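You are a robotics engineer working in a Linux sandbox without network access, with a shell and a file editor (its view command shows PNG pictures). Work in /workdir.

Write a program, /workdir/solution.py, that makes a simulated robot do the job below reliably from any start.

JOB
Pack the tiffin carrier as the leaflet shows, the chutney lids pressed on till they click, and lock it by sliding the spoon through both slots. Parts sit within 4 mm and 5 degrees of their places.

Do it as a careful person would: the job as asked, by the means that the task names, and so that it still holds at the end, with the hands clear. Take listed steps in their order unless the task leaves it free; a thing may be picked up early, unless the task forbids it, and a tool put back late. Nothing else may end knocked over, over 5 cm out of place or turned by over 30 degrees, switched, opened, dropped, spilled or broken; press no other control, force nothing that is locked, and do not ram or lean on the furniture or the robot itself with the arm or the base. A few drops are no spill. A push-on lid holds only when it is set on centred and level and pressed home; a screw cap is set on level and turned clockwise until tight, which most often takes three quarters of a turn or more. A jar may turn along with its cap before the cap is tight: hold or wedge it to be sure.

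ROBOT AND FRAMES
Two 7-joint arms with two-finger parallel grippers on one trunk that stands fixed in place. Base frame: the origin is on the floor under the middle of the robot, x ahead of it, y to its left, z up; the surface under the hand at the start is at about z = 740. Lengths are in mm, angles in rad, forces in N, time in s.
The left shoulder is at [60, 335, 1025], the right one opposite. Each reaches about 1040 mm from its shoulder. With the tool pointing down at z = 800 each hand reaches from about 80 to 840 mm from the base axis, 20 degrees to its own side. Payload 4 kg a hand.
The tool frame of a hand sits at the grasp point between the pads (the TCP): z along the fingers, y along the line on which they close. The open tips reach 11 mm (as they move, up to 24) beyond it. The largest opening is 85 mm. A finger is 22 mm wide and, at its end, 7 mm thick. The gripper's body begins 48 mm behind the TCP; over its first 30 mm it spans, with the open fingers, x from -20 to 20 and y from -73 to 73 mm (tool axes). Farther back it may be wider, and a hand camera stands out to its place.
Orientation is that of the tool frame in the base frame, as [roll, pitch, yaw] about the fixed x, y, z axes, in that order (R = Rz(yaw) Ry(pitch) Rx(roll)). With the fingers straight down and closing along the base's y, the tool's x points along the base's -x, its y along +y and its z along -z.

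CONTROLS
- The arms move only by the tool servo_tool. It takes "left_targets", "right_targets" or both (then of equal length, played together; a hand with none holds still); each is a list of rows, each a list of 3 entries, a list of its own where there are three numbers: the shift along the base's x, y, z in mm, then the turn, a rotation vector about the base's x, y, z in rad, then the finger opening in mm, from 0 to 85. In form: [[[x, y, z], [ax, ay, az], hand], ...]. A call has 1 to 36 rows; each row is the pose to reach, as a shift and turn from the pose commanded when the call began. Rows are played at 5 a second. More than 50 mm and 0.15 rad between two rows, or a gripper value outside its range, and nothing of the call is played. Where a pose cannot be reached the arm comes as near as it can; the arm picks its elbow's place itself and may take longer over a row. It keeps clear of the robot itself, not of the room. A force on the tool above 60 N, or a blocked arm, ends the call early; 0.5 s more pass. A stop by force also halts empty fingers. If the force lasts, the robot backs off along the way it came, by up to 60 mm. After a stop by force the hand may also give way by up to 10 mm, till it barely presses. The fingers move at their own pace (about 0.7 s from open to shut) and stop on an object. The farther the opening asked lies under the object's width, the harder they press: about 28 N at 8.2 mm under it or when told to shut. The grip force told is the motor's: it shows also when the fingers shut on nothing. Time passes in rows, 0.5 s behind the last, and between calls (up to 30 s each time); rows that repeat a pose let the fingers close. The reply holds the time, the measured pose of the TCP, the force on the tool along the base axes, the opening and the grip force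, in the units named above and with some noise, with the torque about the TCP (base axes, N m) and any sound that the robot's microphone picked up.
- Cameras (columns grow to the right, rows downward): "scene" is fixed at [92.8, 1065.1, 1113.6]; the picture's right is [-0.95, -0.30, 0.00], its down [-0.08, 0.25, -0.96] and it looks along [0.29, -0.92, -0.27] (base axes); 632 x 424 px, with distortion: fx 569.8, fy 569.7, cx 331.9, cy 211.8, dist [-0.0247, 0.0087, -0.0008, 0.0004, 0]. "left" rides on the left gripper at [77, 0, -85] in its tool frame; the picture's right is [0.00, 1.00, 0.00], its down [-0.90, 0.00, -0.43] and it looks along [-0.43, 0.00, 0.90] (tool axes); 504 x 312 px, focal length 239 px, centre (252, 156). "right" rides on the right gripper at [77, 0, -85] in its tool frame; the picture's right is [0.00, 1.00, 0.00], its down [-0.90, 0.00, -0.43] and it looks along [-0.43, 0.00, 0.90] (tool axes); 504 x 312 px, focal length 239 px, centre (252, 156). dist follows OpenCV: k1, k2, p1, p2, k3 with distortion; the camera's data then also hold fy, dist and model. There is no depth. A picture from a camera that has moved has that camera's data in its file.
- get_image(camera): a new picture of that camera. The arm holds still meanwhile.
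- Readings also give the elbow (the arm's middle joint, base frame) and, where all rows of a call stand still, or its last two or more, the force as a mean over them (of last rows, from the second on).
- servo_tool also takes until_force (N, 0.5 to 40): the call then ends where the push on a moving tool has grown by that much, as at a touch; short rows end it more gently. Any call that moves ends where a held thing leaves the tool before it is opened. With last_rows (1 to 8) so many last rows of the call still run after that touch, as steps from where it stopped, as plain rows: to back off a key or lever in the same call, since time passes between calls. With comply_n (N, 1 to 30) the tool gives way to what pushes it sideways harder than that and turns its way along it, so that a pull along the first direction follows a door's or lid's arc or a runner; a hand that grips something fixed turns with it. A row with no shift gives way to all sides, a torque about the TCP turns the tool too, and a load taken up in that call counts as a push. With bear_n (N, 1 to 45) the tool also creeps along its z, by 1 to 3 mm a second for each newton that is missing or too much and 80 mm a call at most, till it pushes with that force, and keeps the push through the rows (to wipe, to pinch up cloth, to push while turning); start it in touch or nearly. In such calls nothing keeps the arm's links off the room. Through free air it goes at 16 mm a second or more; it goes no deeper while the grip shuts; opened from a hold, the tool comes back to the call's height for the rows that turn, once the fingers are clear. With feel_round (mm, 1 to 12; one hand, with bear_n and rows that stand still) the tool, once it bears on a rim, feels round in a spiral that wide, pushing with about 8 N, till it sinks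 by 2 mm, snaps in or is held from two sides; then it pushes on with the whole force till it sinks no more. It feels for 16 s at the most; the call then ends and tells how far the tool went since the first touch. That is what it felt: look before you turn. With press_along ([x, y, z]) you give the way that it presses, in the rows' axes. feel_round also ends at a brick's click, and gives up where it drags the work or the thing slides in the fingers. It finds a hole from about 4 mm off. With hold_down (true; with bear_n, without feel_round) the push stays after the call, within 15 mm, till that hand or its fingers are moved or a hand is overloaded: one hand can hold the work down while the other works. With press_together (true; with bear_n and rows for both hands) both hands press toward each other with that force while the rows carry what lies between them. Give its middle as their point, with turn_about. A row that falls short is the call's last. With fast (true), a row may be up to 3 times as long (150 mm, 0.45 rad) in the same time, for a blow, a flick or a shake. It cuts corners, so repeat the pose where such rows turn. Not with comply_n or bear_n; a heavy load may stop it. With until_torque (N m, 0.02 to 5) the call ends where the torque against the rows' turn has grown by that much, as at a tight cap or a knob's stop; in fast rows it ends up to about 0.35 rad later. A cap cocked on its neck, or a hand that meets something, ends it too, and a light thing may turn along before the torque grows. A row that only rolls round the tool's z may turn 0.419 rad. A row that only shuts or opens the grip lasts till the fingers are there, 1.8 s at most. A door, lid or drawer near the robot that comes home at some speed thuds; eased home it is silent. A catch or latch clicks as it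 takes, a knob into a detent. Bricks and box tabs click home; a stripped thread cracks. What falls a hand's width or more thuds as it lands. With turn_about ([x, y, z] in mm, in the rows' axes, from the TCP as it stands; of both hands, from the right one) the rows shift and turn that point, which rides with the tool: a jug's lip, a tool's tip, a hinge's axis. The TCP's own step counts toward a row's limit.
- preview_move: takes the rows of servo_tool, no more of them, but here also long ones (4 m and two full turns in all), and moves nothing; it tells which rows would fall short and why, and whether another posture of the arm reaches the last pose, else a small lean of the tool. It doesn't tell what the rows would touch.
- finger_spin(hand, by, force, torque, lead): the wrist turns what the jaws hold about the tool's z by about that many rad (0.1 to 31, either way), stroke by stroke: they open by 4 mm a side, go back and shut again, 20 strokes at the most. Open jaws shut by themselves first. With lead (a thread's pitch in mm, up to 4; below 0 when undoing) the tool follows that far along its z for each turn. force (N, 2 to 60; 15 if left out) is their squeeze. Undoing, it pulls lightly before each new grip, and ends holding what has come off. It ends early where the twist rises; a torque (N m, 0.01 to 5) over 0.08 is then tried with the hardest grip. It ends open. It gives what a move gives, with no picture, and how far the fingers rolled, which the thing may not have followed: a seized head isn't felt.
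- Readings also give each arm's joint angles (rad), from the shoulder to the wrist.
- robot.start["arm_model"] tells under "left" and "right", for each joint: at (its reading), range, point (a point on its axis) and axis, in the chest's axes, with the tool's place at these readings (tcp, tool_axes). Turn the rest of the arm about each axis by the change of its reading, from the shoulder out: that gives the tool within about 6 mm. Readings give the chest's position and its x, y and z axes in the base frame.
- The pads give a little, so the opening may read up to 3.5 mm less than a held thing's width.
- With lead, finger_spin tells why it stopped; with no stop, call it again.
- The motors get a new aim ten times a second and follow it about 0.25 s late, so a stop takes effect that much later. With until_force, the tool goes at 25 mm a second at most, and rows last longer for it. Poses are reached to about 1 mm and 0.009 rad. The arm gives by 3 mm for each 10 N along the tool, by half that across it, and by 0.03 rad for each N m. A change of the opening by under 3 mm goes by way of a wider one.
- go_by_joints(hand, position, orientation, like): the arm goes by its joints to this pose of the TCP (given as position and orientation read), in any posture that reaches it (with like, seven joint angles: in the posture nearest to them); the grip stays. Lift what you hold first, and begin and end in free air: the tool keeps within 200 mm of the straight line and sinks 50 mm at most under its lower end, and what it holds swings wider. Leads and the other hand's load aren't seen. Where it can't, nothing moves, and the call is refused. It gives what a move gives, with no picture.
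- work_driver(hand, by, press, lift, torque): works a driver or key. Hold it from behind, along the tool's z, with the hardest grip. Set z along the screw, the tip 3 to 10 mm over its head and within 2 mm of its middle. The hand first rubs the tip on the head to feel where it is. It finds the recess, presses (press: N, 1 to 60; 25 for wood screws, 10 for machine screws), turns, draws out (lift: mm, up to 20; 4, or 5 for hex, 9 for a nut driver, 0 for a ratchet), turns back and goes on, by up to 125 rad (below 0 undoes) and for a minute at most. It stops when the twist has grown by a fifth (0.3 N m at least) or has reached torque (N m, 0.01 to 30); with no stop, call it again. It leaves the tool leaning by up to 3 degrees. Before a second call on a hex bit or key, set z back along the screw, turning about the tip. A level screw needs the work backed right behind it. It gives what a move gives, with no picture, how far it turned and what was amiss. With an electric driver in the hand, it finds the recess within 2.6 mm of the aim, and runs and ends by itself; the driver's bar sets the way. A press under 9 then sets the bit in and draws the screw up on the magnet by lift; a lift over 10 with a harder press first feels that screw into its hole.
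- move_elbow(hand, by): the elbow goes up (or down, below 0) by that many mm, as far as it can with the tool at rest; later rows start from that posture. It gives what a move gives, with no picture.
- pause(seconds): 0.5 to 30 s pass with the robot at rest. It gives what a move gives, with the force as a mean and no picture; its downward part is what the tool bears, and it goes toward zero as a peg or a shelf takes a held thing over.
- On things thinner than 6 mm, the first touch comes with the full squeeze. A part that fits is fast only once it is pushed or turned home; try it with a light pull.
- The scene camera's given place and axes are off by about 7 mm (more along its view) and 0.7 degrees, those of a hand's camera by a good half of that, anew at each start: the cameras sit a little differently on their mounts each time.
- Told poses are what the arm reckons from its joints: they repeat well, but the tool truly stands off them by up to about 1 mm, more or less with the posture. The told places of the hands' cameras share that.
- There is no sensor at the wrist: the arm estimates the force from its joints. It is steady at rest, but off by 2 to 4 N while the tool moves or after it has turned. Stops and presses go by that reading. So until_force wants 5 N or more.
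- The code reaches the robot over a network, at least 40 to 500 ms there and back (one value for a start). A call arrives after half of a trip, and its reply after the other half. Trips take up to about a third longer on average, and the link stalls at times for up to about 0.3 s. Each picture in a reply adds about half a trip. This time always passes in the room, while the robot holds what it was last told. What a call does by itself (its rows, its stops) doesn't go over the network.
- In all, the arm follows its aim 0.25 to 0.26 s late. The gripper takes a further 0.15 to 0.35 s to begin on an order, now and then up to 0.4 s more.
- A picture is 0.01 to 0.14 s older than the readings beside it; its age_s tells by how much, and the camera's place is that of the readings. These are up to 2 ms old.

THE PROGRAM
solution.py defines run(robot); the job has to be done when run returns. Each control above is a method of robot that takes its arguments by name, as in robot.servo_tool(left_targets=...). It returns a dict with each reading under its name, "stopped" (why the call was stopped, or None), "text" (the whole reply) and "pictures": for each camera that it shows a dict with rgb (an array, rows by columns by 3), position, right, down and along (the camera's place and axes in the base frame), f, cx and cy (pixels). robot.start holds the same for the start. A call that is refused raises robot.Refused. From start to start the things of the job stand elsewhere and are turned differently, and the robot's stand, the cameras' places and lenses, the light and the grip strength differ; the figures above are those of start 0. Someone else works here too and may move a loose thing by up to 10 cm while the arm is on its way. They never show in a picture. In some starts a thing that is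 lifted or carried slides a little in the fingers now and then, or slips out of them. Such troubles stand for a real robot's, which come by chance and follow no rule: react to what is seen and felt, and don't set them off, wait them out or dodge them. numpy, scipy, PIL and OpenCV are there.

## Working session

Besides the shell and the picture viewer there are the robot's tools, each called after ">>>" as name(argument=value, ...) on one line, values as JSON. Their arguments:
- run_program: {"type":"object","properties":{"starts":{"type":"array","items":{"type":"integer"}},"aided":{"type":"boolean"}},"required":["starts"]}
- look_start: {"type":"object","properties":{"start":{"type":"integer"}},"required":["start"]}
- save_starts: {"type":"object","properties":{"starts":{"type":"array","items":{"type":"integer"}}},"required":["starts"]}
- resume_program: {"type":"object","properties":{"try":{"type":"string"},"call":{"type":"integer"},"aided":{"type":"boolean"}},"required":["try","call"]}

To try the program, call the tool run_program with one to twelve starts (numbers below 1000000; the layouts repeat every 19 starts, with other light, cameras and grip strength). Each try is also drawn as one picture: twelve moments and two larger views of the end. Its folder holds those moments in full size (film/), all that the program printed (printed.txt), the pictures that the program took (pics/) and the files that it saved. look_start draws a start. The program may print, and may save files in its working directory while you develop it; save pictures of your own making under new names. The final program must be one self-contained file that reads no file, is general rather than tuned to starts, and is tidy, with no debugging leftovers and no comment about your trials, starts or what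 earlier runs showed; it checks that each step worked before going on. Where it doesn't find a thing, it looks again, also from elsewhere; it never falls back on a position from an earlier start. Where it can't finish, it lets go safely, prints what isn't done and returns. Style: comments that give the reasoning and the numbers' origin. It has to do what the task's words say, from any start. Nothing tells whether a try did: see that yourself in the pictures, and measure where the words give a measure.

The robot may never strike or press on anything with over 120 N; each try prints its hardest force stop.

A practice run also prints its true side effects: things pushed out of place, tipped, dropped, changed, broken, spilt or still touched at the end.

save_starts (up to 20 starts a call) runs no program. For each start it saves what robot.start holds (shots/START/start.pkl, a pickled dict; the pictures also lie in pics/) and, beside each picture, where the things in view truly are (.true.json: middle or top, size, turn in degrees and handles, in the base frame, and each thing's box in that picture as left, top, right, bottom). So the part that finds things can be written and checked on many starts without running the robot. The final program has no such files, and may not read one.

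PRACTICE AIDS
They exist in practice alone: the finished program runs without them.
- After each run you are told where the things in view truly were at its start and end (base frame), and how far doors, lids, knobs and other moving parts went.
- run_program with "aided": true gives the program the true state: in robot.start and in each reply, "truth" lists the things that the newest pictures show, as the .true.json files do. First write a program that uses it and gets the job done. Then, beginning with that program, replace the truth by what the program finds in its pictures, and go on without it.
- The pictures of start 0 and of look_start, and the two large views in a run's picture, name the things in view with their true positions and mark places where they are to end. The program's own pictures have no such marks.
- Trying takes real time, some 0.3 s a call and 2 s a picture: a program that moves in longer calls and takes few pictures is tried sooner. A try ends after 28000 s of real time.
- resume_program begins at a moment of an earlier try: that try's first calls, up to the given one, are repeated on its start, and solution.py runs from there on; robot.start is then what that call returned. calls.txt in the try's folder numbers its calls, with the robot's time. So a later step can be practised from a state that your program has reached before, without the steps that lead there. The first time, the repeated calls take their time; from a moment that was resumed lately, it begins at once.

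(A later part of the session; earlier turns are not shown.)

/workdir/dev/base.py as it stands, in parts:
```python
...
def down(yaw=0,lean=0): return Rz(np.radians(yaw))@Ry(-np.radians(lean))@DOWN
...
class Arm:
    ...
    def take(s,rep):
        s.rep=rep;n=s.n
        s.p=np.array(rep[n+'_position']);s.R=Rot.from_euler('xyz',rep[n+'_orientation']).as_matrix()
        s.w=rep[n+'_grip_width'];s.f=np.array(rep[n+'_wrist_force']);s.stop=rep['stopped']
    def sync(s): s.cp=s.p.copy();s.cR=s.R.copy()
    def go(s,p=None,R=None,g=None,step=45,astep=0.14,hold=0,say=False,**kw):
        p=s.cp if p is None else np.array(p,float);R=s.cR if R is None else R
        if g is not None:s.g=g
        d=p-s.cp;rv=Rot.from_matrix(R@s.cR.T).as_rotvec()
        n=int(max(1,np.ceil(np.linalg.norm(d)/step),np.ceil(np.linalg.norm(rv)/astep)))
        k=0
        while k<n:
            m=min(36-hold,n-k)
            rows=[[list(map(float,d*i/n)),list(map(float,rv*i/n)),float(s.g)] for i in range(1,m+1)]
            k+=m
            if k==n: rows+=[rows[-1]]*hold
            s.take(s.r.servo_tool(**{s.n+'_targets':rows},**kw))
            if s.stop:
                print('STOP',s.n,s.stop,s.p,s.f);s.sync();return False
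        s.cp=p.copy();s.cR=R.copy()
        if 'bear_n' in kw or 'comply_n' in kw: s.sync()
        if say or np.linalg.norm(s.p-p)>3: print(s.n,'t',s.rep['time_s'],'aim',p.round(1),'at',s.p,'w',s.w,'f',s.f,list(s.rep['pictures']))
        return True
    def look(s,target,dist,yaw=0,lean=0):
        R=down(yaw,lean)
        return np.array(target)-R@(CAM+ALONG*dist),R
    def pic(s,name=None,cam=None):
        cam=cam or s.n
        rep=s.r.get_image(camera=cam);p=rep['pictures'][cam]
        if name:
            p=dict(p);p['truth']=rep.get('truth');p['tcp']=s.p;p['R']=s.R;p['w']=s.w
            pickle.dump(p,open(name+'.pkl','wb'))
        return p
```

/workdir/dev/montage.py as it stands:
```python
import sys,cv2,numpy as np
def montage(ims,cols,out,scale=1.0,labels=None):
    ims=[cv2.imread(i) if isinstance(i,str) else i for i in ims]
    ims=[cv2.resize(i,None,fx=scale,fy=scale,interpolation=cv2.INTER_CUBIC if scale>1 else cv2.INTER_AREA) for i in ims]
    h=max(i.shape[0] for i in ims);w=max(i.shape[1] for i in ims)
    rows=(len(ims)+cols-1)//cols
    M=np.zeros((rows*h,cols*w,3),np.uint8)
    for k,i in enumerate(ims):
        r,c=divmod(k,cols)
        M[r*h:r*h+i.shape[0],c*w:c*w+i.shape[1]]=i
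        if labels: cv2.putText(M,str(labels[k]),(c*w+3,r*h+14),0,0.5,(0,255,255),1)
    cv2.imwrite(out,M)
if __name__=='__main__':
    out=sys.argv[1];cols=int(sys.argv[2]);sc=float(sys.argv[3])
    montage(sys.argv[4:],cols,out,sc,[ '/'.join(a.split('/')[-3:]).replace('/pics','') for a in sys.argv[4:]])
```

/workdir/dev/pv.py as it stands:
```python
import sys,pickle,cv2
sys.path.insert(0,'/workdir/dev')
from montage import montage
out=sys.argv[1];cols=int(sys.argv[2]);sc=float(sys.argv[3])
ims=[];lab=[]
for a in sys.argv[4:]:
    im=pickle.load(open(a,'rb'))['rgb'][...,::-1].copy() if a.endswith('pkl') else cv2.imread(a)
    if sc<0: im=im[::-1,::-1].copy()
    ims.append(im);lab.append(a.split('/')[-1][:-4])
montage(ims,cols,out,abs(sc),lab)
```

View /workdir/tmp/a.png

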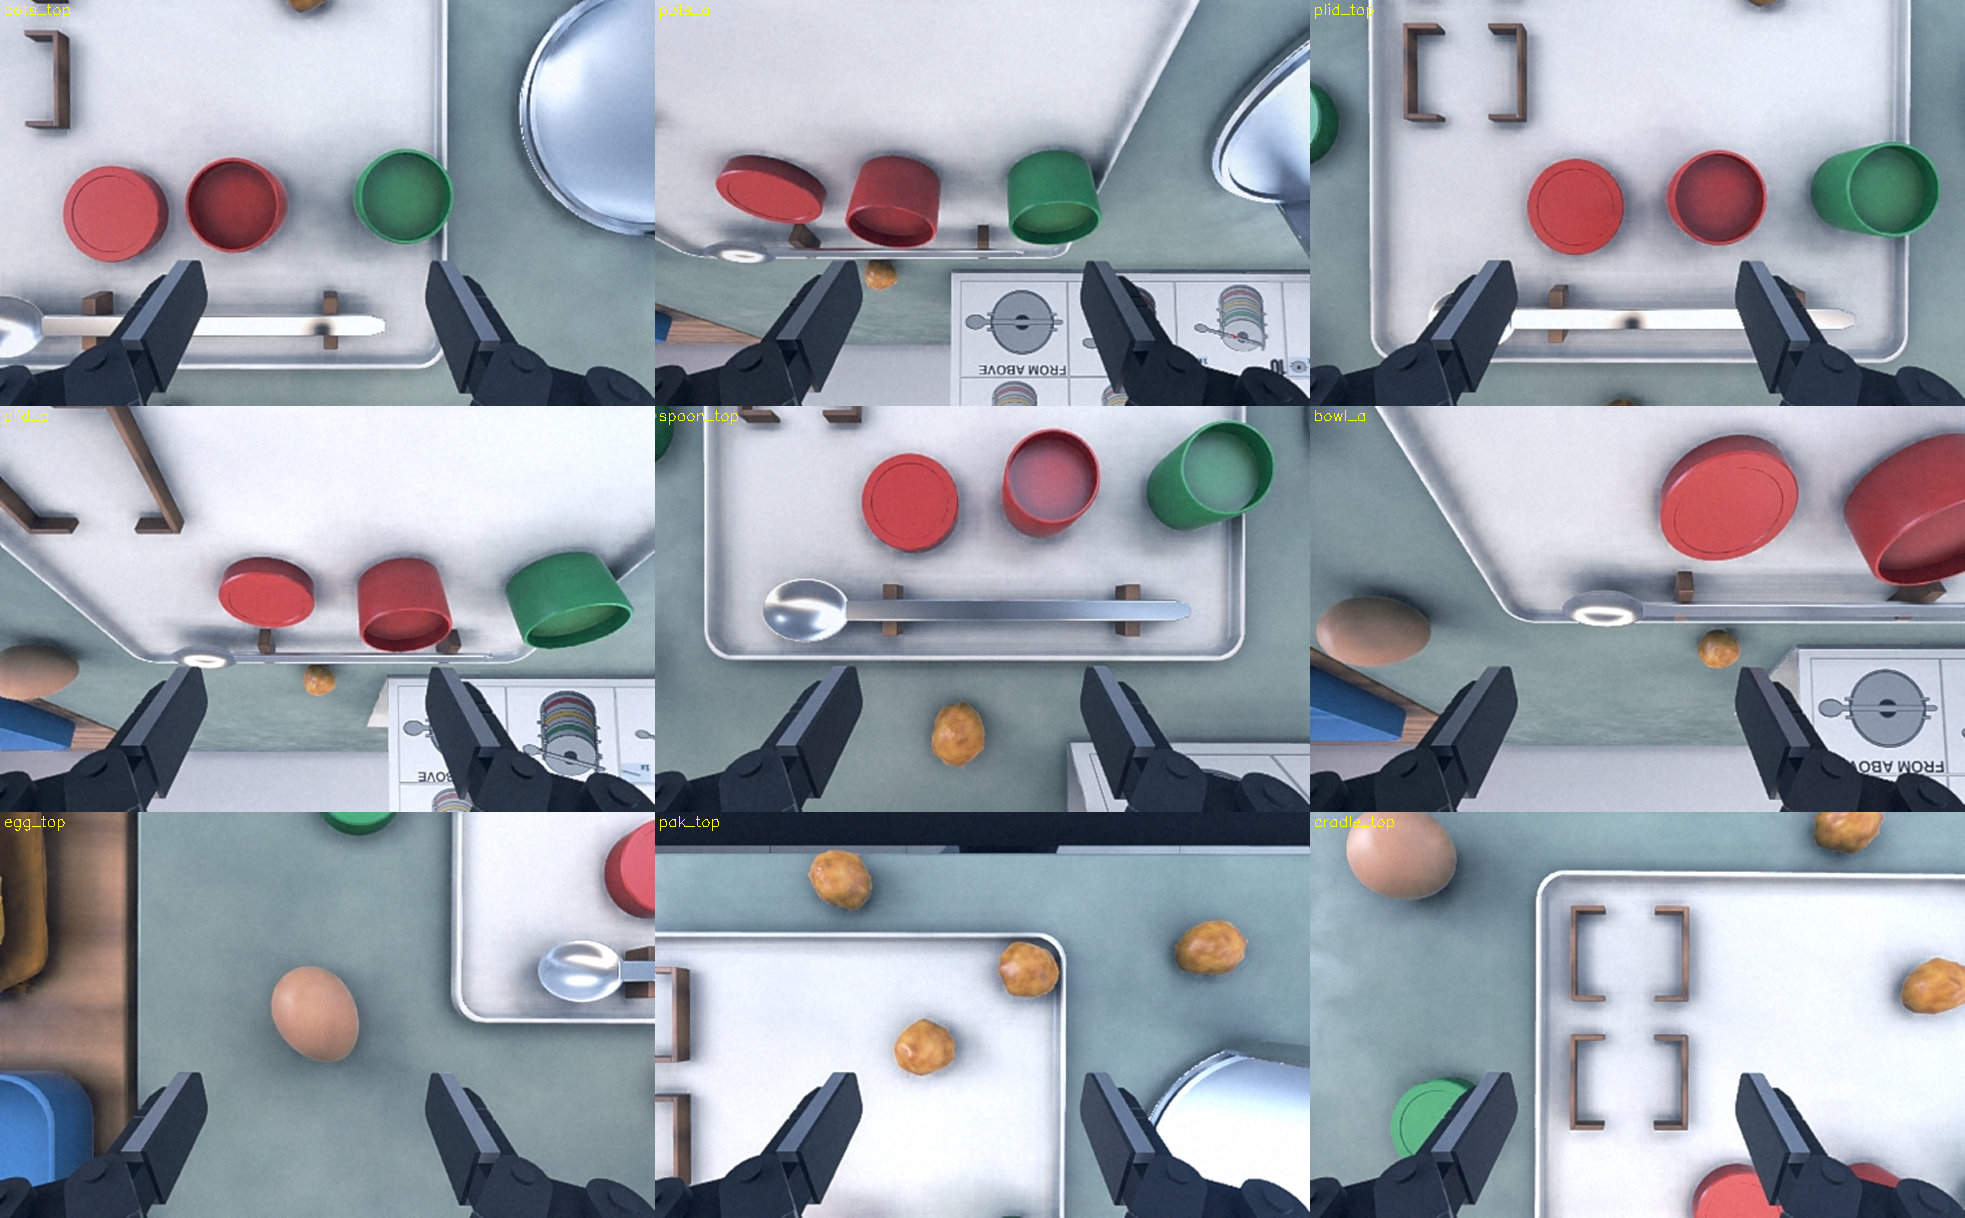

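View /workdir/runs/003_start0/film.png

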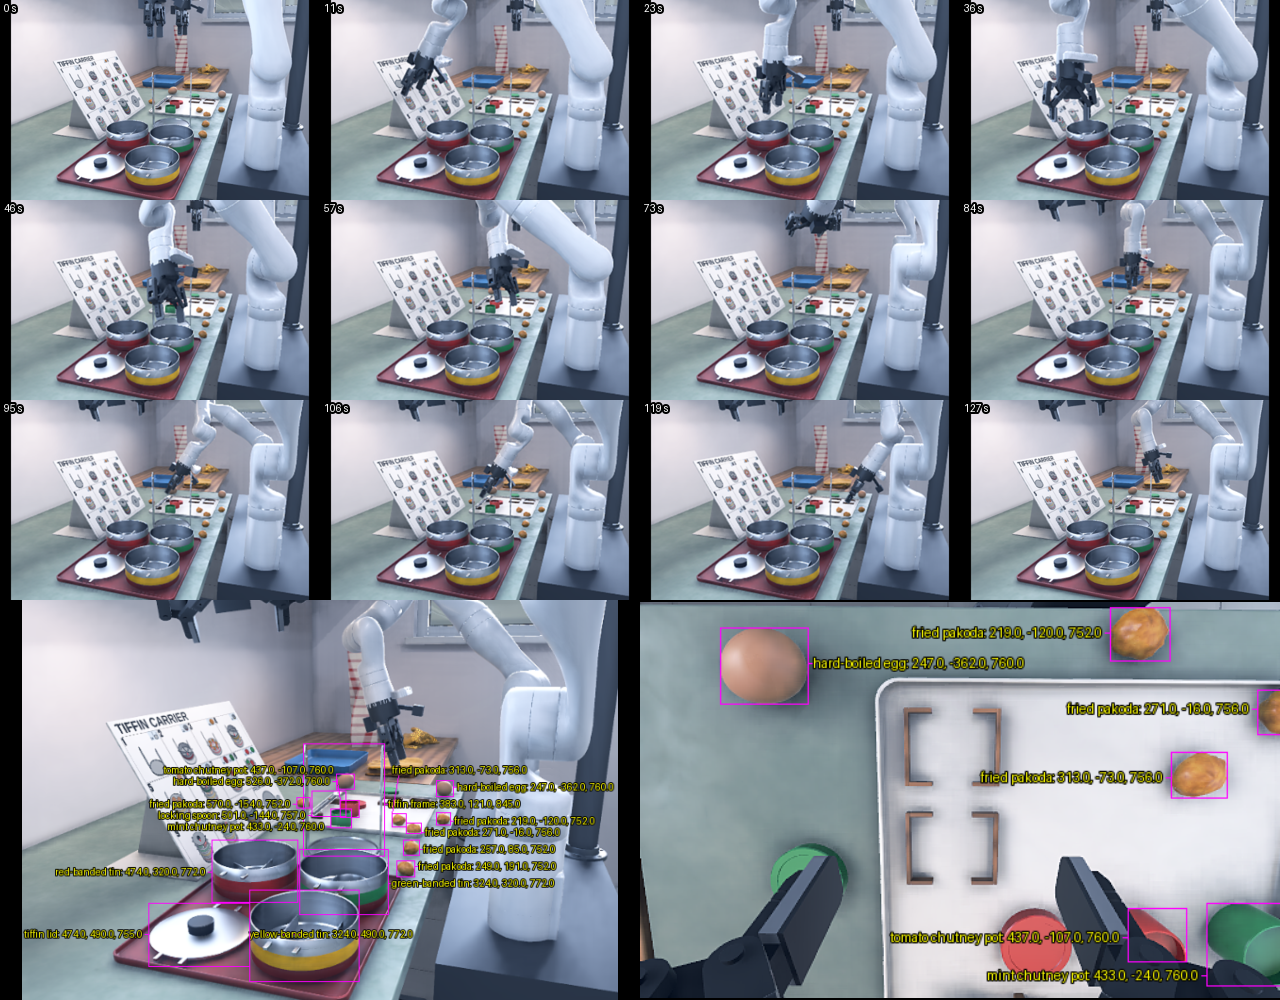

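```bash
cd /workdir && python3 - <<'E'
s=open('dev/base.py').read()
s=s.replace("""        if say or np.linalg.norm(s.p-p)>3: print(s.n,'t',s.rep['time_s'],'aim',p.round(1),'at',s.p,'w',s.w,'f',s.f,list(s.rep['pictures']))""",
"""        ae=Rot.from_matrix(R@s.R.T).magnitude()
        if np.linalg.norm(s.p-p)>4 or ae>0.03:
            print('SHORT',s.n,'t',s.rep['time_s'],'aim',p.round(1),'at',s.p,round(ae,3),s.rep['text'].split('time_s')[0],s.rep[s.n+'_joint angles'],s.rep['text'].split('chest axes')[1][60:]);s.sync()""")
s=s.replace("p['w']=s.w","p['w']=s.w;p['q']=s.rep[s.n+'_joint angles']")
open('dev/base.py','w').write(s)
E
cat > dev/e3.py <<'E'
def run(robot):
    L=Arm(robot,'left');R=Arm(robot,'right')
    pv=robot.preview_move(left_targets=[[[0,0,0],[0,0,-0.3],85],[[0,0,0],[0,0,-1.5],85]])
    print(pv)
    c=np.array([652,105,870.])
    for A,B,sg in ((L,R,1),(R,L,-1)):
        B.go([400,-450*sg,1100],down(0,0))
        A.go([480,105,1090],down(0,0))
        for k,(d,yaw,lean,dy) in enumerate(((330,0,20,0),(330,0,20,90),(330,0,20,-90),(230,0,20,0),(300,0,-10,0),(300,40,0,0),(300,90,-20,0),(300,135,-30,0),(300,180,-35,0),(300,60,-5,0))):
            A.go(*A.look(c+[0,dy,0],d,yaw*sg,lean));A.pic(f'cal_{A.n}{k}')
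        A.go(*A.look(c+[-150,-250,-130],400,0,-10))
        for g in (85,60,40,20,0):
            A.go(g=g,hold=1);A.pic(f'fin_{A.n}{g}')
        A.go(g=85)
    R.go([400,-450,1100],down(0,0))
    L.go([450,330,1050],down(0,-25.5))
    for n,xy in (('lid',(474,490)),('yellow',(324,490)),('green',(324,320))):
        L.go(*L.look([*xy,744],205,0,-25.5));L.pic(n+'_top')
        L.go(*L.look([*xy,770],190,0,0));L.pic(n+'_a')
        L.go(*L.look([*xy,770],190,90,0));L.pic(n+'_b')
        if n!='green':
            L.go(*L.look([*xy,770],200,140,35));L.pic(n+'_c')
        L.go([*xy,900],down(0,-10))
    L.go([380,330,1050],down(0,-10))
    L.go(*L.look([383,121,950],170,9,-25.5));L.pic('frame_top')
    L.go(*L.look([383,121,950],170,99,-25.5));L.pic('frame_top2')
    L.go(*L.look([383,121,900],230,99,20));L.pic('frame_side')
    L.go(*L.look([383,121,780],230,99,25));L.pic('frame_side2')
    L.go(*L.look([383,121,900],230,99,20))
    L.go([383,121,1050],down(9,10))
    L.go(*L.look([452,132,935],135,9,45));L.pic('frame_slot')
    L.go([383,121,1050],down(9,10))
    L.go([383,121,1050],down(100,10))
    L.go([383,121,1050],down(189,10))
    L.go(*L.look([314,110,935],135,189,45));L.pic('frame_slot2')
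    L.go([383,121,1100],down(189,0))
    L.go([400,50,1020],down(180,0))
    R.go([400,-300,1100],down(-90,0))
    R.go([400,-300,1100],down(-180,0))
    R.go([400,-300,1100],down(-270,0))
    R.go(*R.look([400,50,1130],330,-270,64.5))
    for yaw,g in ((180,85),(135,85),(90,85),(90,45),(90,30),(90,0),(45,30),(0,30)):
        L.go(None,down(yaw,0),g=g,hold=3)
        p=R.pic(f'hand{yaw}_{g}');p['lp']=L.p;p['lR']=L.R;pickle.dump(p,open(f'hand{yaw}_{g}.pkl','wb'))
E
cat dev/base.py dev/e3.py > solution.py; python3 - <<'E'
import json
for s in (7,9,10,11,14):
    print([x for x in json.load(open(f'/workdir/shots/{s}/pics/000_scene.true.json'))['things'] if 'egg' in x['name'] and x['yaw']==-90])
E
```

```text
[{'name': 'hard-boiled egg', 'centre': [345.0, -142.0, 764.0], 'size': [55.0, 40.0, 40.0], 'yaw': -90.0, 'tilt': 2, 'foot_top_z': [743.0, 784.0], 'box': [414, 130, 432, 147]}]
[{'name': 'hard-boiled egg', 'centre': [367.0, -142.0, 764.0], 'size': [55.0, 40.0, 40.0], 'yaw': -90.0, 'tilt': 2, 'foot_top_z': [743.0, 784.0], 'box': [426, 204, 445, 222]}]
[{'name': 'hard-boiled egg', 'centre': [395.0, -142.0, 764.0], 'size': [55.0, 40.0, 40.0], 'yaw': -90.0, 'tilt': 2, 'foot_top_z': [743.0, 784.0], 'box': [420, 182, 437, 199]}]
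[{'name': 'hard-boiled egg', 'centre': [367.0, -242.0, 764.0], 'size': [55.0, 40.0, 40.0], 'yaw': -90.0, 'tilt': 2, 'foot_top_z': [743.0, 784.0], 'box': [356, 215, 374, 232]}]
[{'name': 'hard-boiled egg', 'centre': [345.0, -142.0, 764.0], 'size': [55.0, 40.0, 40.0], 'yaw': -90.0, 'tilt': 2, 'foot_top_z': [743.0, 784.0], 'box': [425, 142, 442, 159]}]
```

>>> run_program(starts=[0], aided=true)

```text
start 0: the program ran to its end; ended at 180 s after 136 calls; force stops 0; side effects: none; picture: runs/004_start0/film.png
truly, at the start (base frame, mm): tiffin frame middle [383.0, 121.0, 845.0], turned 9.0 degrees; red-banded tin middle [474.0, 320.0, 772.0], turned -90.0 degrees; yellow-banded tin middle [324.0, 490.0, 772.0], turned -90.0 degrees; green-banded tin middle [324.0, 320.0, 772.0], turned -90.0 degrees; fried pakoda middle [249.0, 191.0, 752.0], turned -59.0 degrees; fried pakoda middle [219.0, -120.0, 752.0], turned 81.0 degrees; fried pakoda middle [570.0, -154.0, 752.0], turned -3.0 degrees; fried pakoda middle [313.0, -73.0, 756.0], turned 120.0 degrees; fried pakoda middle [257.0, 85.0, 752.0], turned 91.0 degrees; fried pakoda middle [271.0, -16.0, 756.0], turned -101.0 degrees; hard-boiled egg middle [526.0, -372.0, 760.0], turned 33.0 degrees; hard-boiled egg middle [247.0, -362.0, 760.0], turned -73.0 degrees; mint chutney pot middle [433.0, -24.0, 760.0], turned -147.0 degrees; tomato chutney pot middle [437.0, -107.0, 760.0], turned -90.0 degrees; tiffin lid middle [474.0, 490.0, 755.0], turned -90.0 degrees; locking spoon middle [501.0, -144.0, 757.0], turned -90.0 degrees
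truly, at the end (base frame, mm): tiffin frame middle [383.0, 121.0, 845.0], turned 9.0 degrees; red-banded tin middle [474.0, 320.0, 772.0], turned -90.0 degrees; yellow-banded tin middle [324.0, 490.0, 772.0], turned -90.0 degrees; green-banded tin middle [324.0, 320.0, 772.0], turned -90.0 degrees; fried pakoda middle [249.0, 191.0, 752.0], turned -59.0 degrees; fried pakoda middle [219.0, -120.0, 752.0], turned 81.0 degrees; fried pakoda middle [570.0, -154.0, 752.0], turned -3.0 degrees; fried pakoda middle [313.0, -73.0, 756.0], turned 120.0 degrees; fried pakoda middle [257.0, 85.0, 752.0], turned 91.0 degrees; fried pakoda middle [271.0, -16.0, 756.0], turned -101.0 degrees; hard-boiled egg middle [526.0, -372.0, 760.0], turned 33.0 degrees; hard-boiled egg middle [247.0, -362.0, 760.0], turned -73.0 degrees; mint chutney pot middle [433.0, -24.0, 760.0], turned -147.0 degrees; tomato chutney pot middle [437.0, -107.0, 760.0], turned -90.0 degrees; tiffin lid middle [474.0, 490.0, 755.0], turned -90.0 degrees; locking spoon middle [501.0, -144.0, 757.0], turned -90.0 degrees
.0, 320.0, 772.0], 'size': [160.0, 136.0, 56.0], 'yaw': -90.0, 'tilt': 0, 'foot_top_z': [744.0, 800.0]}, {'name': 'fried pakoda', 'centre': [249.0, 191.0, 752.0], 'size': [34.0, 30.0, 24.0], 'yaw': -59.0, 'tilt': 0, 'foot_top_z': [740.0, 764.0]}, {'name': 'fried pakoda', 'centre': [219.0, -120.0, 752.0], 'size': [34.0, 30.0, 24.0], 'yaw': 81.0, 'tilt': 0, 'foot_top_z': [740.0, 764.0]}, {'name': 'fried pakoda', 'centre': [570.0, -154.0, 752.0], 'size': [34.0, 30.0, 24.0], 'yaw': -3.0, 'tilt': 0, 'foot_top_z': [740.0, 764.0]}, {'name': 'fried pakoda', 'centre': [313.0, -73.0, 756.0], 'size': [34.0, 30.0, 24.0], 'yaw': 120.0, 'tilt': 0, 'foot_top_z': [744.0, 768.0]}, {'name': 'fried pakoda', 'centre':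 [257.0, 85.0, 752.0], 'size': [34.0, 30.0, 24.0], 'yaw': 91.0, 'tilt': 0, 'foot_top_z': [740.0, 764.0]}, {'name': 'fried pakoda', 'centre': [271.0, -16.0, 756.0], 'size': [34.0, 30.0, 24.0], 'yaw': -101.0, 'tilt': 0, 'foot_top_z': [744.0, 768.0]}, {'name': 'hard-boiled egg', 'centre': [526.0, -372.0, 760.0], 'size': [55.0, 40.0, 40.0], 'yaw': 33.0, 'tilt': 20, 'foot_top_z': [732.0, 788.0]}, {'name': 'hard-boiled egg', 'centre': [247.0, -362.0, 760.0], 'size': [55.0, 40.0, 40.0], 'yaw': -73.0, 'tilt': 20, 'foot_top_z': [732.0, 788.0]}, {'name': 'mint chutney pot', 'centre': [433.0, -24.0, 760.0], 'size': [46.0, 46.0, 32.0], 'yaw': -147.0, 'tilt': 0, 'foot_top_z': [744.0, 776.0]}, {'name': 'tomato chutney pot', 'centre': [437.0, -107.0, 760.0], 'size': [46.0, 46.0, 32.0], 'yaw': -90.0, 'tilt': 0, 'foot_top_z': [744.0, 776.0]}, {'name': 'tiffin lid', 'centre': [474.0, 490.0, 755.0], 'size': [160.0, 136.0, 22.0], 'yaw': -90.0, 'tilt': 0, 'foot_top_z': [744.0, 766.0]}, {'name': 'locking spoon', 'centre': [501.0, -144.0, 757.0], 'size': [225.0, 32.0, 8.0], 'yaw': -90.0, 'tilt': 0, 'foot_top_z': [753.0, 761.0]}], 'pictures': {}}
SHORT left t 13.3 aim [ 632.7  105.  1061.9] at [ 629.   105.2 1053.2] 0.051  [0.304, 1.002, -0.421, 0.248, 0.314, 2.023, 2.707] 
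SHORT right t 56.8 aim [ 632.7  105.  1061.9] at [ 607.9  104.4 1013.9] 0.294  [0.667, 1.133, -0.838, 0.119, 0.887, 1.84, 2.409] 
SHORT right t 57.7 aim [ 611.9  138.6 1055.6] at [ 607.1  105.5 1016.2] 0.672  [0.686, 1.143, -0.827, 0.073, 0.892, 1.859, 2.388] 
SHORT right t 58.5 aim [ 652.    90.7 1062.3] at [ 607.5  104.2 1016.8] 1.526  [0.693, 1.157, -0.829, 0.019, 0.883, 1.881, 2.358] 
SHORT right t 68.3 aim [ 634.   136.1 1059.5] at [ 620.7  126.5 1056.8] 0.566  [0.614, 1.077, -0.71, 0.106, 0.595, 1.756, 0.846]
```

```bash
cd /workdir/runs/004_start0; head -1 printed.txt | cut -c1-600; python3 ../../dev/pv.py ../../tmp/a.png 3 1.3 yellow_top.pkl green_top.pkl lid_c.pkl frame_top.pkl frame_side.pkl frame_side2.pkl frame_slot.pkl frame_slot2.pkl yellow_c.pkl;  python3 ../../dev/pv.py ../../tmp/b.png 3 -1.3 hand180_85.pkl hand135_85.pkl hand90_85.pkl hand90_30.pkl hand90_0.pkl hand0_30.pkl
```

```text
{'stopped': None, 'text': 'left hand would fall short: row 2 (row 2: joint 6, 7 at its end (1 is at the shoulder); short by 1.0 mm and 0.122 rad; another posture of the arm reaches the last pose)', 'left hand would fall short': 'row 2 (row 2: joint 6, 7 at its end (1 is at the shoulder); short by 1.0 mm and 0.122 rad; another posture of the arm reaches the last pose)', 'truth': [{'name': 'tiffin frame', 'centre': [383.0, 121.0, 845.0], 'size': [145.0, 145.0, 210.0], 'yaw': 9.0, 'tilt': 0, 'foot_top_z': [740.0, 950.0]}, {'name': 'red-banded tin', 'centre': [474.0, 320.0, 772.0], 'size': [160.0,
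```

View /workdir/tmp/a.png

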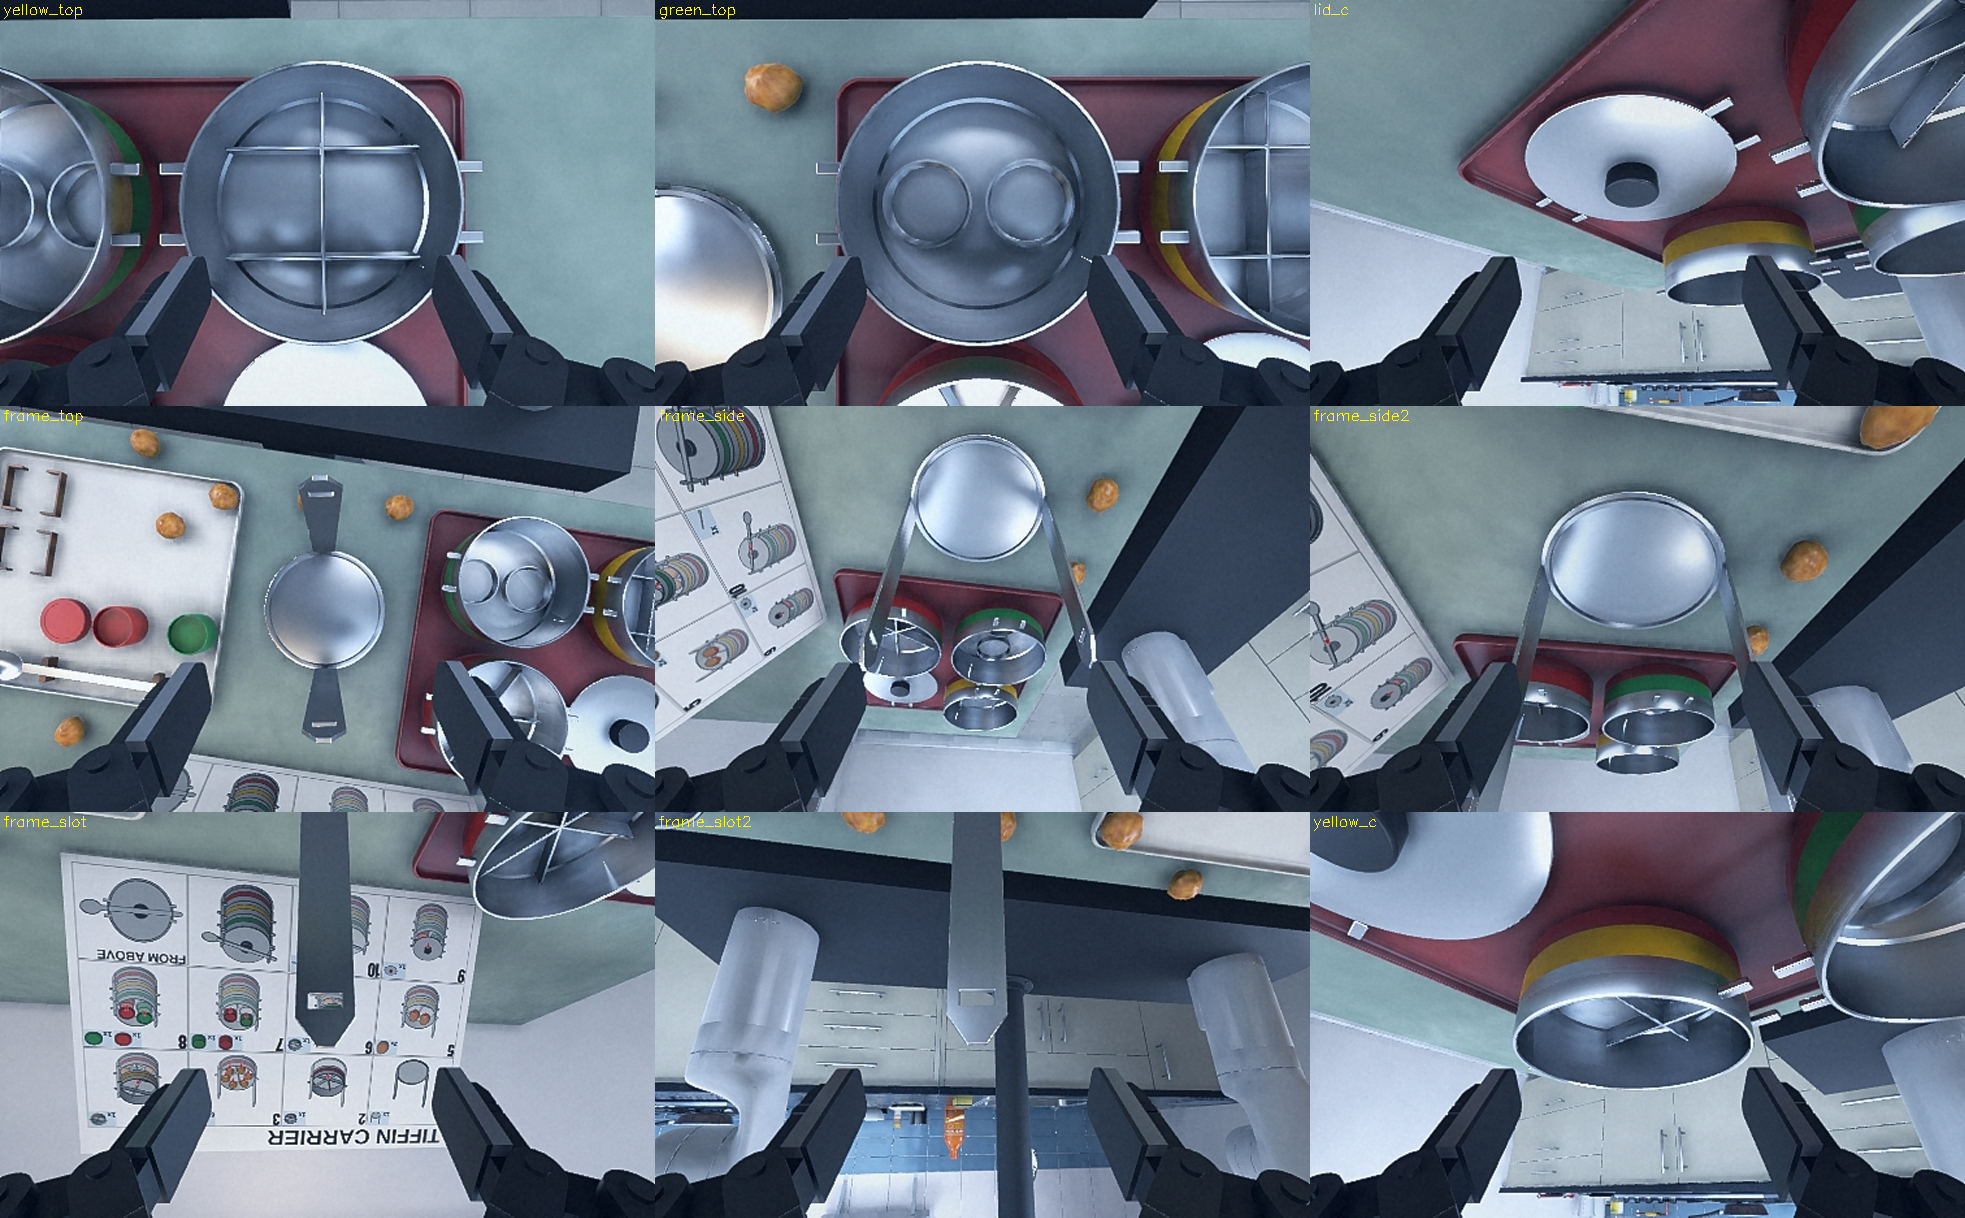

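View /workdir/tmp/b.png

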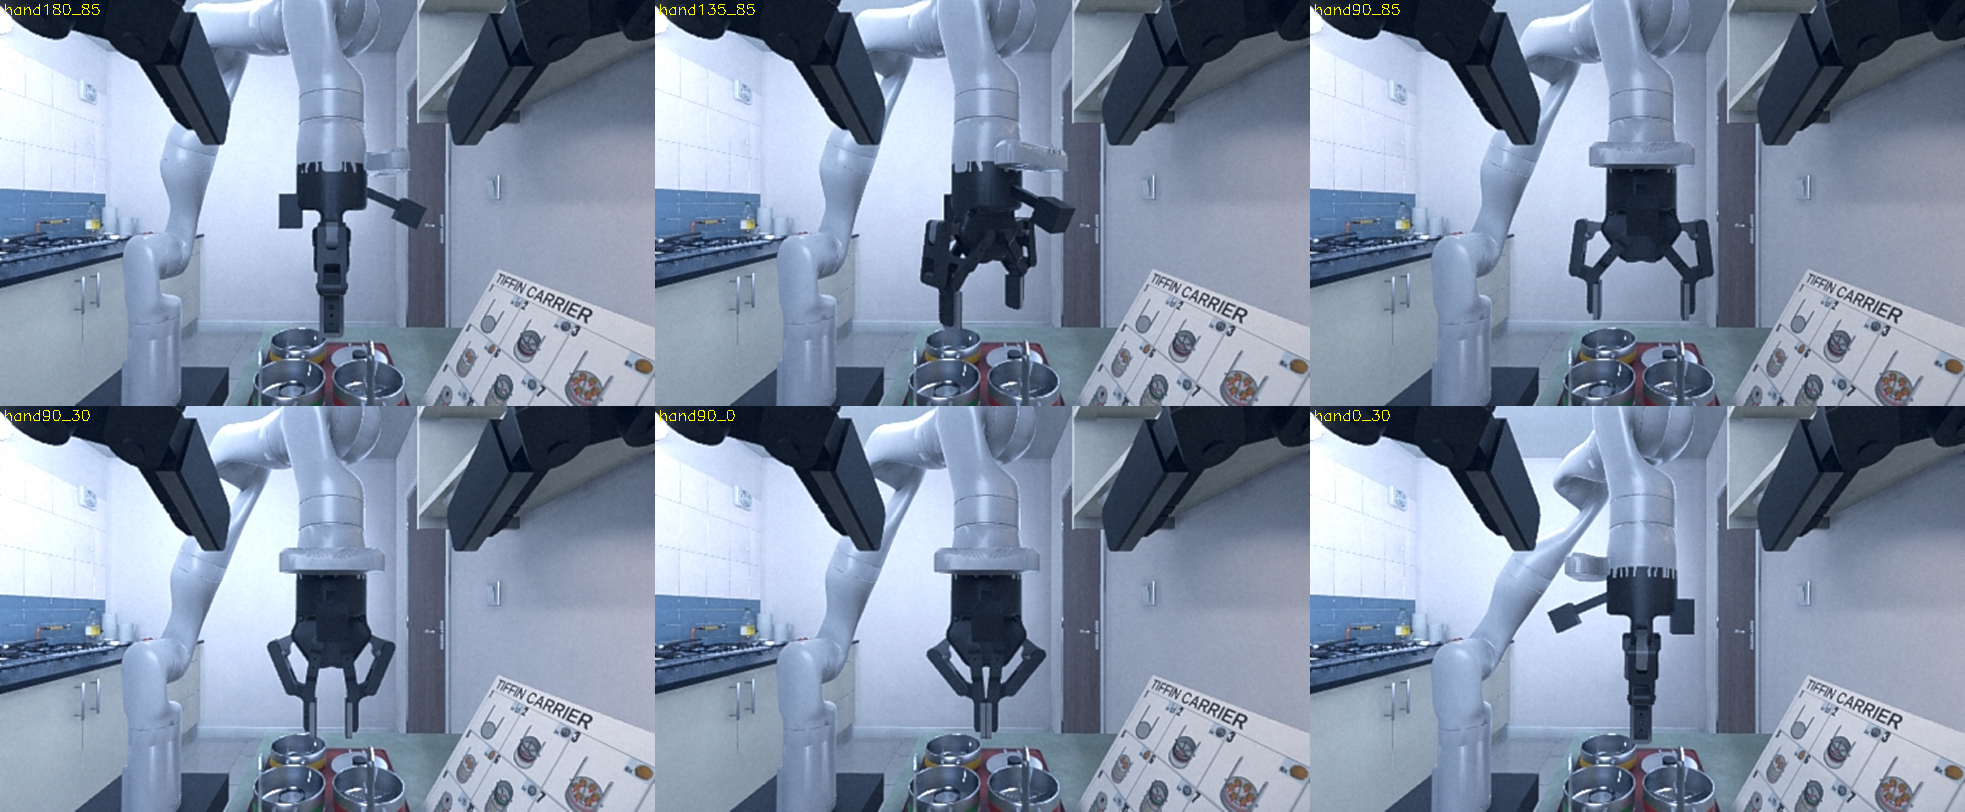

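```bash
cd /workdir && cat > dev/geo.py <<'E'
import numpy as np,cv2,pickle,glob
from scipy.spatial.transform import Rotation as Rot
from scipy.optimize import least_squares
np.set_printoptions(precision=2,suppress=True,linewidth=160)
class V:
    def __init__(s,path,cal=None):
        d=pickle.load(open(path,'rb')) if isinstance(path,str) else path
        s.d=d;s.rgb=d['rgb'];s.f=d['f'];s.cx=d['cx']-0.5;s.cy=d['cy']-0.5
        M=np.array([d['right'],d['down'],d['along']]).T;u,_,vt=np.linalg.svd(M);s.R0=u@vt;s.p0=np.array(d['position'])
        s.set(np.zeros(6) if cal is None else cal)
    def set(s,c):
        s.p=s.p0+s.R0@c[:3];s.R=s.R0@Rot.from_rotvec(np.array(c[3:6])/1000).as_matrix()
    def proj(s,X):
        q=(np.asarray(X)-s.p)@s.R;return q[...,:2]/q[...,2:]*s.f+[s.cx,s.cy]
    def ray(s,uv):
        uv=np.asarray(uv,float);q=np.concatenate([(uv-[s.cx,s.cy])/s.f,np.ones(uv.shape[:-1]+(1,))],-1);return q@s.R.T
    def plane(s,uv,o,n):
        r=s.ray(uv);return s.p+r*((np.asarray(o)-s.p)@n/(r@n))[...,None]
    def onz(s,uv,z): return s.plane(uv,[0,0,z],np.array([0,0,1.]))
    def rect(s,o,a,b,ra,rb,res,interp=cv2.INTER_CUBIC):
        A,B=np.meshgrid(np.arange(ra[0],ra[1]+1e-6,res),np.arange(rb[0],rb[1]+1e-6,res))
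        uv=s.proj(np.asarray(o)+A[...,None]*np.asarray(a)+B[...,None]*np.asarray(b)).astype(np.float32)
        return cv2.remap(s.rgb,uv[...,0],uv[...,1],interp)
    def grid(s,o,a,b,ra,rb,res,step=10,gain=1):
        im=s.rect(o,a,b,ra,rb,res)[...,::-1].copy()
        if gain!=1: im=(255*(im/255.)**gain).astype(np.uint8)
        ov=im.copy()
        for x in np.arange(np.ceil(ra[0]/step)*step,ra[1],step):
            u=int(round((x-ra[0])/res));cv2.line(ov,(u,0),(u,9999),(0,255,255),1)
        for y in np.arange(np.ceil(rb[0]/step)*step,rb[1],step):
            u=int(round((y-rb[0])/res));cv2.line(ov,(0,u),(9999,u),(0,255,255),1)
        im=cv2.addWeighted(im,.75,ov,.25,0)
        for x in np.arange(np.ceil(ra[0]/step)*step,ra[1],step): cv2.putText(im,'%g'%x,(int((x-ra[0])/res)+1,10),0,.35,(0,0,255))
        for y in np.arange(np.ceil(rb[0]/step)*step,rb[1],step): cv2.putText(im,'%g'%y,(0,int((y-rb[0])/res)-1),0,.35,(0,0,255))
        return im
def tri(vs,uvs):
    A=np.zeros((3,3));b=np.zeros(3)
    for v,uv in zip(vs,uvs):
        r=v.ray(uv);r/=np.linalg.norm(r);M=np.eye(3)-np.outer(r,r);A+=M;b+=M@v.p
    return np.linalg.solve(A,b)
E
cat > dev/ba0.py <<'E'
import sys;sys.path.insert(0,'/workdir/dev')
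from geo import *
o=np.array([652,105,870.]);up=np.array([.5,0,.866]);a=np.array([0,-1.,0]);n=np.cross(a,up)
out={}
for hand in ('left','right'):
    vs=[V(f'/workdir/runs/004_start0/cal_{hand}{k}.pkl') for k in range(10)]
    if hand=='left': vs+=[V(f'/workdir/runs/003_start0/{k}.pkl') for k in 's3 s4 s5 s7 s11 s12'.split()]+[V(f'/workdir/runs/002_start0/leaf{k}.pkl') for k in '00 01 20 21'.split()]+[V(f'/workdir/runs/004_start0/{k}.pkl') for k in 'frame_slot fin_left85'.split()]
    else: vs+=[V(f'/workdir/runs/003_start0/{k}.pkl') for k in 'pots_a tip_a spoon_a'.split()]
    v=vs[0];print('cam in tool',(v.p0-v.d['tcp'])@v.d['R'],(v.d['R'].T@v.R0).round(4).tolist())
    N=len(vs);x=np.zeros(13+6*N);res=1.0
    def plane(x): 
        Rp=Rot.from_rotvec(a*x[7]/1000+up*x[8]/1000).as_matrix();return o+n*x[6],Rp@a,Rp@up,Rp@n
    for it in range(3):
        O,A,U,Nn=plane(x)
        for v in vs:v.set(x[:6])
        ims=[cv2.cvtColor(v.rect(O,A,-U,(-240,240),(-160,160),res),cv2.COLOR_RGB2GRAY).astype(np.float32) for v in vs]
        def nrm(i):
            i=cv2.GaussianBlur(i,(0,0),1.2);m=cv2.GaussianBlur(i,(0,0),10);return np.clip(128+150*(i-m)/(m+10),0,255).astype(np.uint8)
        ims=[nrm(i) for i in ims]
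        P=cv2.goodFeaturesToTrack(ims[0],300,0.05,12).reshape(-1,2);P=P[(abs(P[:,0]-240)<212)&(abs(P[:,1]-160)<132)]
        obs=[]
        for k,v in enumerate(vs):
            Q,st,er=cv2.calcOpticalFlowPyrLK(ims[0],ims[k],P,None,winSize=(21,21),maxLevel=2)
            for j in range(len(P)):
                if not st[j]:continue
                c=np.corrcoef(cv2.getRectSubPix(ims[0],(21,21),P[j]).ravel(),cv2.getRectSubPix(ims[k],(21,21),Q[j]).ravel()+1e-6*np.arange(441))[0,1]
                if c>0.93 and np.linalg.norm(Q[j]-P[j])<(12 if it==0 else 4): obs.append((k,j,*v.proj(O+A*(Q[j,0]-240)-U*(Q[j,1]-160))))
        obs=np.array(obs);K=obs[:,0].astype(int);J=obs[:,1].astype(int)
        def fun(x,wi,wp):
            O,A,U,Nn=plane(x);X=np.zeros((len(obs),3))
            for k,v in enumerate(vs):
                v.set(x[:6]+x[13+6*k:19+6*k]);m=K==k
                q=(obs[m,2:]-[v.cx+x[10],v.cy+x[11]])/(v.f+x[9]);q=q*(1+x[12]/1000*(q**2).sum(1))[:,None]
                X[m]=v.plane(q*v.f+[v.cx,v.cy],O,Nn)
            M=np.stack([np.bincount(J,X[:,i])/np.maximum(1,np.bincount(J)) for i in range(3)],1)
            r=X-M[J]
            return np.r_[r@A,r@U,x[9:13]*wi,x[13:]*wp]
        x=least_squares(fun,x,args=(100,2),loss='soft_l1',f_scale=.3,max_nfev=15).x
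        print(hand,len(obs),np.bincount(K),x[:13],np.median(abs(fun(x,0,0)[:2*len(obs)])))
    for wi,wp in((100,100),(0.001,1),(100,1)):
        y=least_squares(fun,x,args=(wi,wp),loss='soft_l1',f_scale=.3,max_nfev=25).x
        print(wi,wp,y[:13],np.median(abs(fun(y,0,0)[:2*len(obs)])))
    print(y[13:].reshape(-1,6).T)
    out[hand]=y[:6]
pickle.dump(out,open('/workdir/dev/cal0.pkl','wb'))
E
time python3 dev/ba0.py
```

```text
cam in tool [ 75.42   0.82 -84.27] [[0.0008, -0.9032, -0.4292], [1.0, 0.0016, -0.0017], [0.0022, -0.4292, 0.9032]]
left 1518 [128  96  98  99 101  97  98  97  97 107  43  25  30  44  16  12  68  72  37  42  89  22] [ 1.61  0.59  1.66  2.95  2.2   2.23  0.99  0.04 -0.43  0.02 -0.    0.01  0.  ] 0.10255448814358664
left 1483 [127  95  98  97 100  94  96  92  94 106  43  23  26  42  16  13  68  70  36  39  88  20] [ 1.51  1.54  1.62  6.52  3.26  4.41  1.32 -0.19 -2.25 -0.   -0.    0.    0.  ] 0.060458198634776375
left 1548 [131  98 102 102 101 100  99 100  98 109  42  22  29  44  20  15  69  72  42  42  90  21] [ 1.59  1.49  1.75  6.35  3.08  4.73  1.23 -0.02 -2.41 -0.   -0.    0.    0.  ] 0.06173057102578823
100 100 [ 1.52  1.4   1.83  6.47  3.14  4.94  1.12 -0.06 -2.48 -0.   -0.    0.    0.  ] 0.24460538147289257
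0.001 1 [ 1.48  1.5   2.07  5.89  2.51  4.94  1.15 -0.31 -2.39 -0.26 -0.23  0.11  1.11] 0.0554439515812791
100 1 [ 1.61  1.51  1.79  6.28  3.05  4.59  1.23  0.03 -2.1  -0.   -0.    0.    0.  ] 0.055652950115609466
[[ 0.04 -0.32  0.26 -0.22  0.33  0.3   0.1   0.01 -0.55  0.05 -0.18  0.21 -0.44 -0.63 -1.05  0.16  0.57  0.32  0.24 -0.94  0.09  0.03]
 [ 0.02 -0.02 -0.25  0.28  0.12  0.13 -0.25 -0.14 -0.13 -0.04  0.41  1.14 -0.59 -0.53 -0.28  0.63  0.06  0.78  0.4  -0.63 -0.14 -0.02]
 [-0.1  -0.01  0.    0.2   0.34  0.01  0.22  0.36 -0.38 -0.37 -0.03 -0.31  0.04 -0.06 -0.03  0.03  0.03 -0.21  0.41  0.25 -0.27 -0.07]
 [-0.01  0.05  0.05 -0.1   0.07 -0.17  0.12 -0.32  0.48 -0.25 -0.04 -0.05  0.04  0.06  0.03 -0.04  0.13 -0.13  0.    0.1   0.05  0.  ]
 [ 0.03 -0.49  0.11 -0.05  0.28  0.65  0.55 -1.26  0.38  0.01 -0.06  0.09 -0.06 -0.2  -0.12  0.01 -0.29  0.63 -0.21 -0.52  0.16  0.01]
 [ 0.26 -0.11  0.07  0.23  0.43 -0.66  0.08 -1.49 -1.31 -0.26  0.14  0.02  0.03  0.05 -0.01  0.01  0.08 -0.27  0.27  0.8  -0.16 -0.07]]
cam in tool [ 76.86  -0.5  -85.32] [[0.0007, -0.9031, -0.4295], [1.0, 0.0014, -0.0012], [0.0017, -0.4295, 0.9031]]
right 920 [122  94  96  92  88  93  91  38 102  63  19  16   6] [ 3.74 -0.39  1.33 -0.82  0.95 -0.43  2.49  0.04 -0.37  0.04 -0.01  0.   -0.  ] 0.11383304561792124
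right 909 [115  88  86  80  81  84  82  85  98  82  13  11   4] [ 3.81 -0.42  1.34 -1.06  0.9  -0.48  2.53  0.11 -0.44 -0.    0.   -0.   -0.  ] 0.12322605533171804
right 891 [112  86  84  78  79  82  80  84  96  80  14  11   5] [ 4.5  -2.03  1.61 -7.17  0.04 -1.31  2.61 -0.64 -0.85 -0.    0.    0.   -0.  ] 0.055434399784828114
100 100 [ 4.45 -2.05  1.72 -7.21  0.06 -1.46  2.57 -0.64 -0.92  0.    0.   -0.   -0.  ] 0.13311944839903034
0.001 1 [ 4.53 -1.99  1.69 -8.    0.2  -1.44  2.59 -0.36 -0.68  0.07  0.06  0.3  -0.12] 0.05046376215580425
100 1 [ 4.5  -2.09  1.58 -7.29  0.01 -1.34  2.68 -0.77 -0.83 -0.    0.    0.   -0.  ] 0.05102028451086896
[[ 0.11 -0.02 -0.05  0.11  0.07 -0.11  0.09 -0.04 -0.16  0.05 -0.03 -0.6   0.35]
 [-0.03  0.23 -0.16 -0.04 -0.13  0.14 -0.17  0.36 -0.63  0.1   0.08  0.02  0.01]
 [-0.11  0.15 -0.08 -0.07  0.33  0.16  0.01 -0.02 -0.3   0.2  -0.27  0.42 -0.33]
 [-0.01 -0.1   0.09 -0.02  0.05 -0.13 -0.02 -0.09  1.42 -0.01 -0.06  0.02 -0.02]
 [ 0.04  0.05 -0.07  0.03  0.06 -0.07  0.16 -0.51  0.41 -0.24  0.01 -0.09  0.11]
 [-0.05  0.21  0.11 -0.21 -0.03  0.01 -0.01  0.32 -3.19  0.02 -0.01  0.06 -0.01]]
real	0m35.693s
user	0m51.003s
sys	0m1.019s
```

```bash
cd /workdir && cat > dev/m1.py <<'E'
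import sys;sys.path.insert(0,'/workdir/dev')
from geo import *
from montage import montage
C=pickle.load(open('/workdir/dev/cal0.pkl','rb'))
def L(n,r=4): return V(f'/workdir/runs/00{r}_start0/{n}.pkl',C['left'])
def R(n,r=4): return V(f'/workdir/runs/00{r}_start0/{n}.pkl',C['right'])
X,Y,Z=np.eye(3)
if __name__=='__main__':
    ims=[]
    for n in ('hand0_30','hand90_30','hand90_85'):
        v=R(n);p=v.d['lp'];T=v.d['lR']
        ims.append(v.grid(p,T[:,0] if n=='hand0_30' else T[:,1],T[:,2],(-90,110),(-240,40),0.33,10,gain=.5))
    montage(ims,3,'/workdir/tmp/a.png')
    a=np.radians(9);ex=np.array([np.cos(a),np.sin(a),0]);ey=np.cross(Z,ex);F=np.array([383,121,740.])
    ims=[L('frame_slot').grid(F+ex*69,ey,Z,(-25,25),(170,220),.1,5),L('frame_slot2').grid(F-ex*69,ey,Z,(-25,25),(170,220),.1,5),
     L('frame_top').grid(F+Z*210,ex,ey,(40,90),(-25,25),.1,5),L('frame_top').grid(F+Z*210,ex,ey,(-90,-40),(-25,25),.1,5)]
    montage(ims,4,'/workdir/tmp/b.png')
E
python3 dev/m1.py
```

```text
(no output)
```

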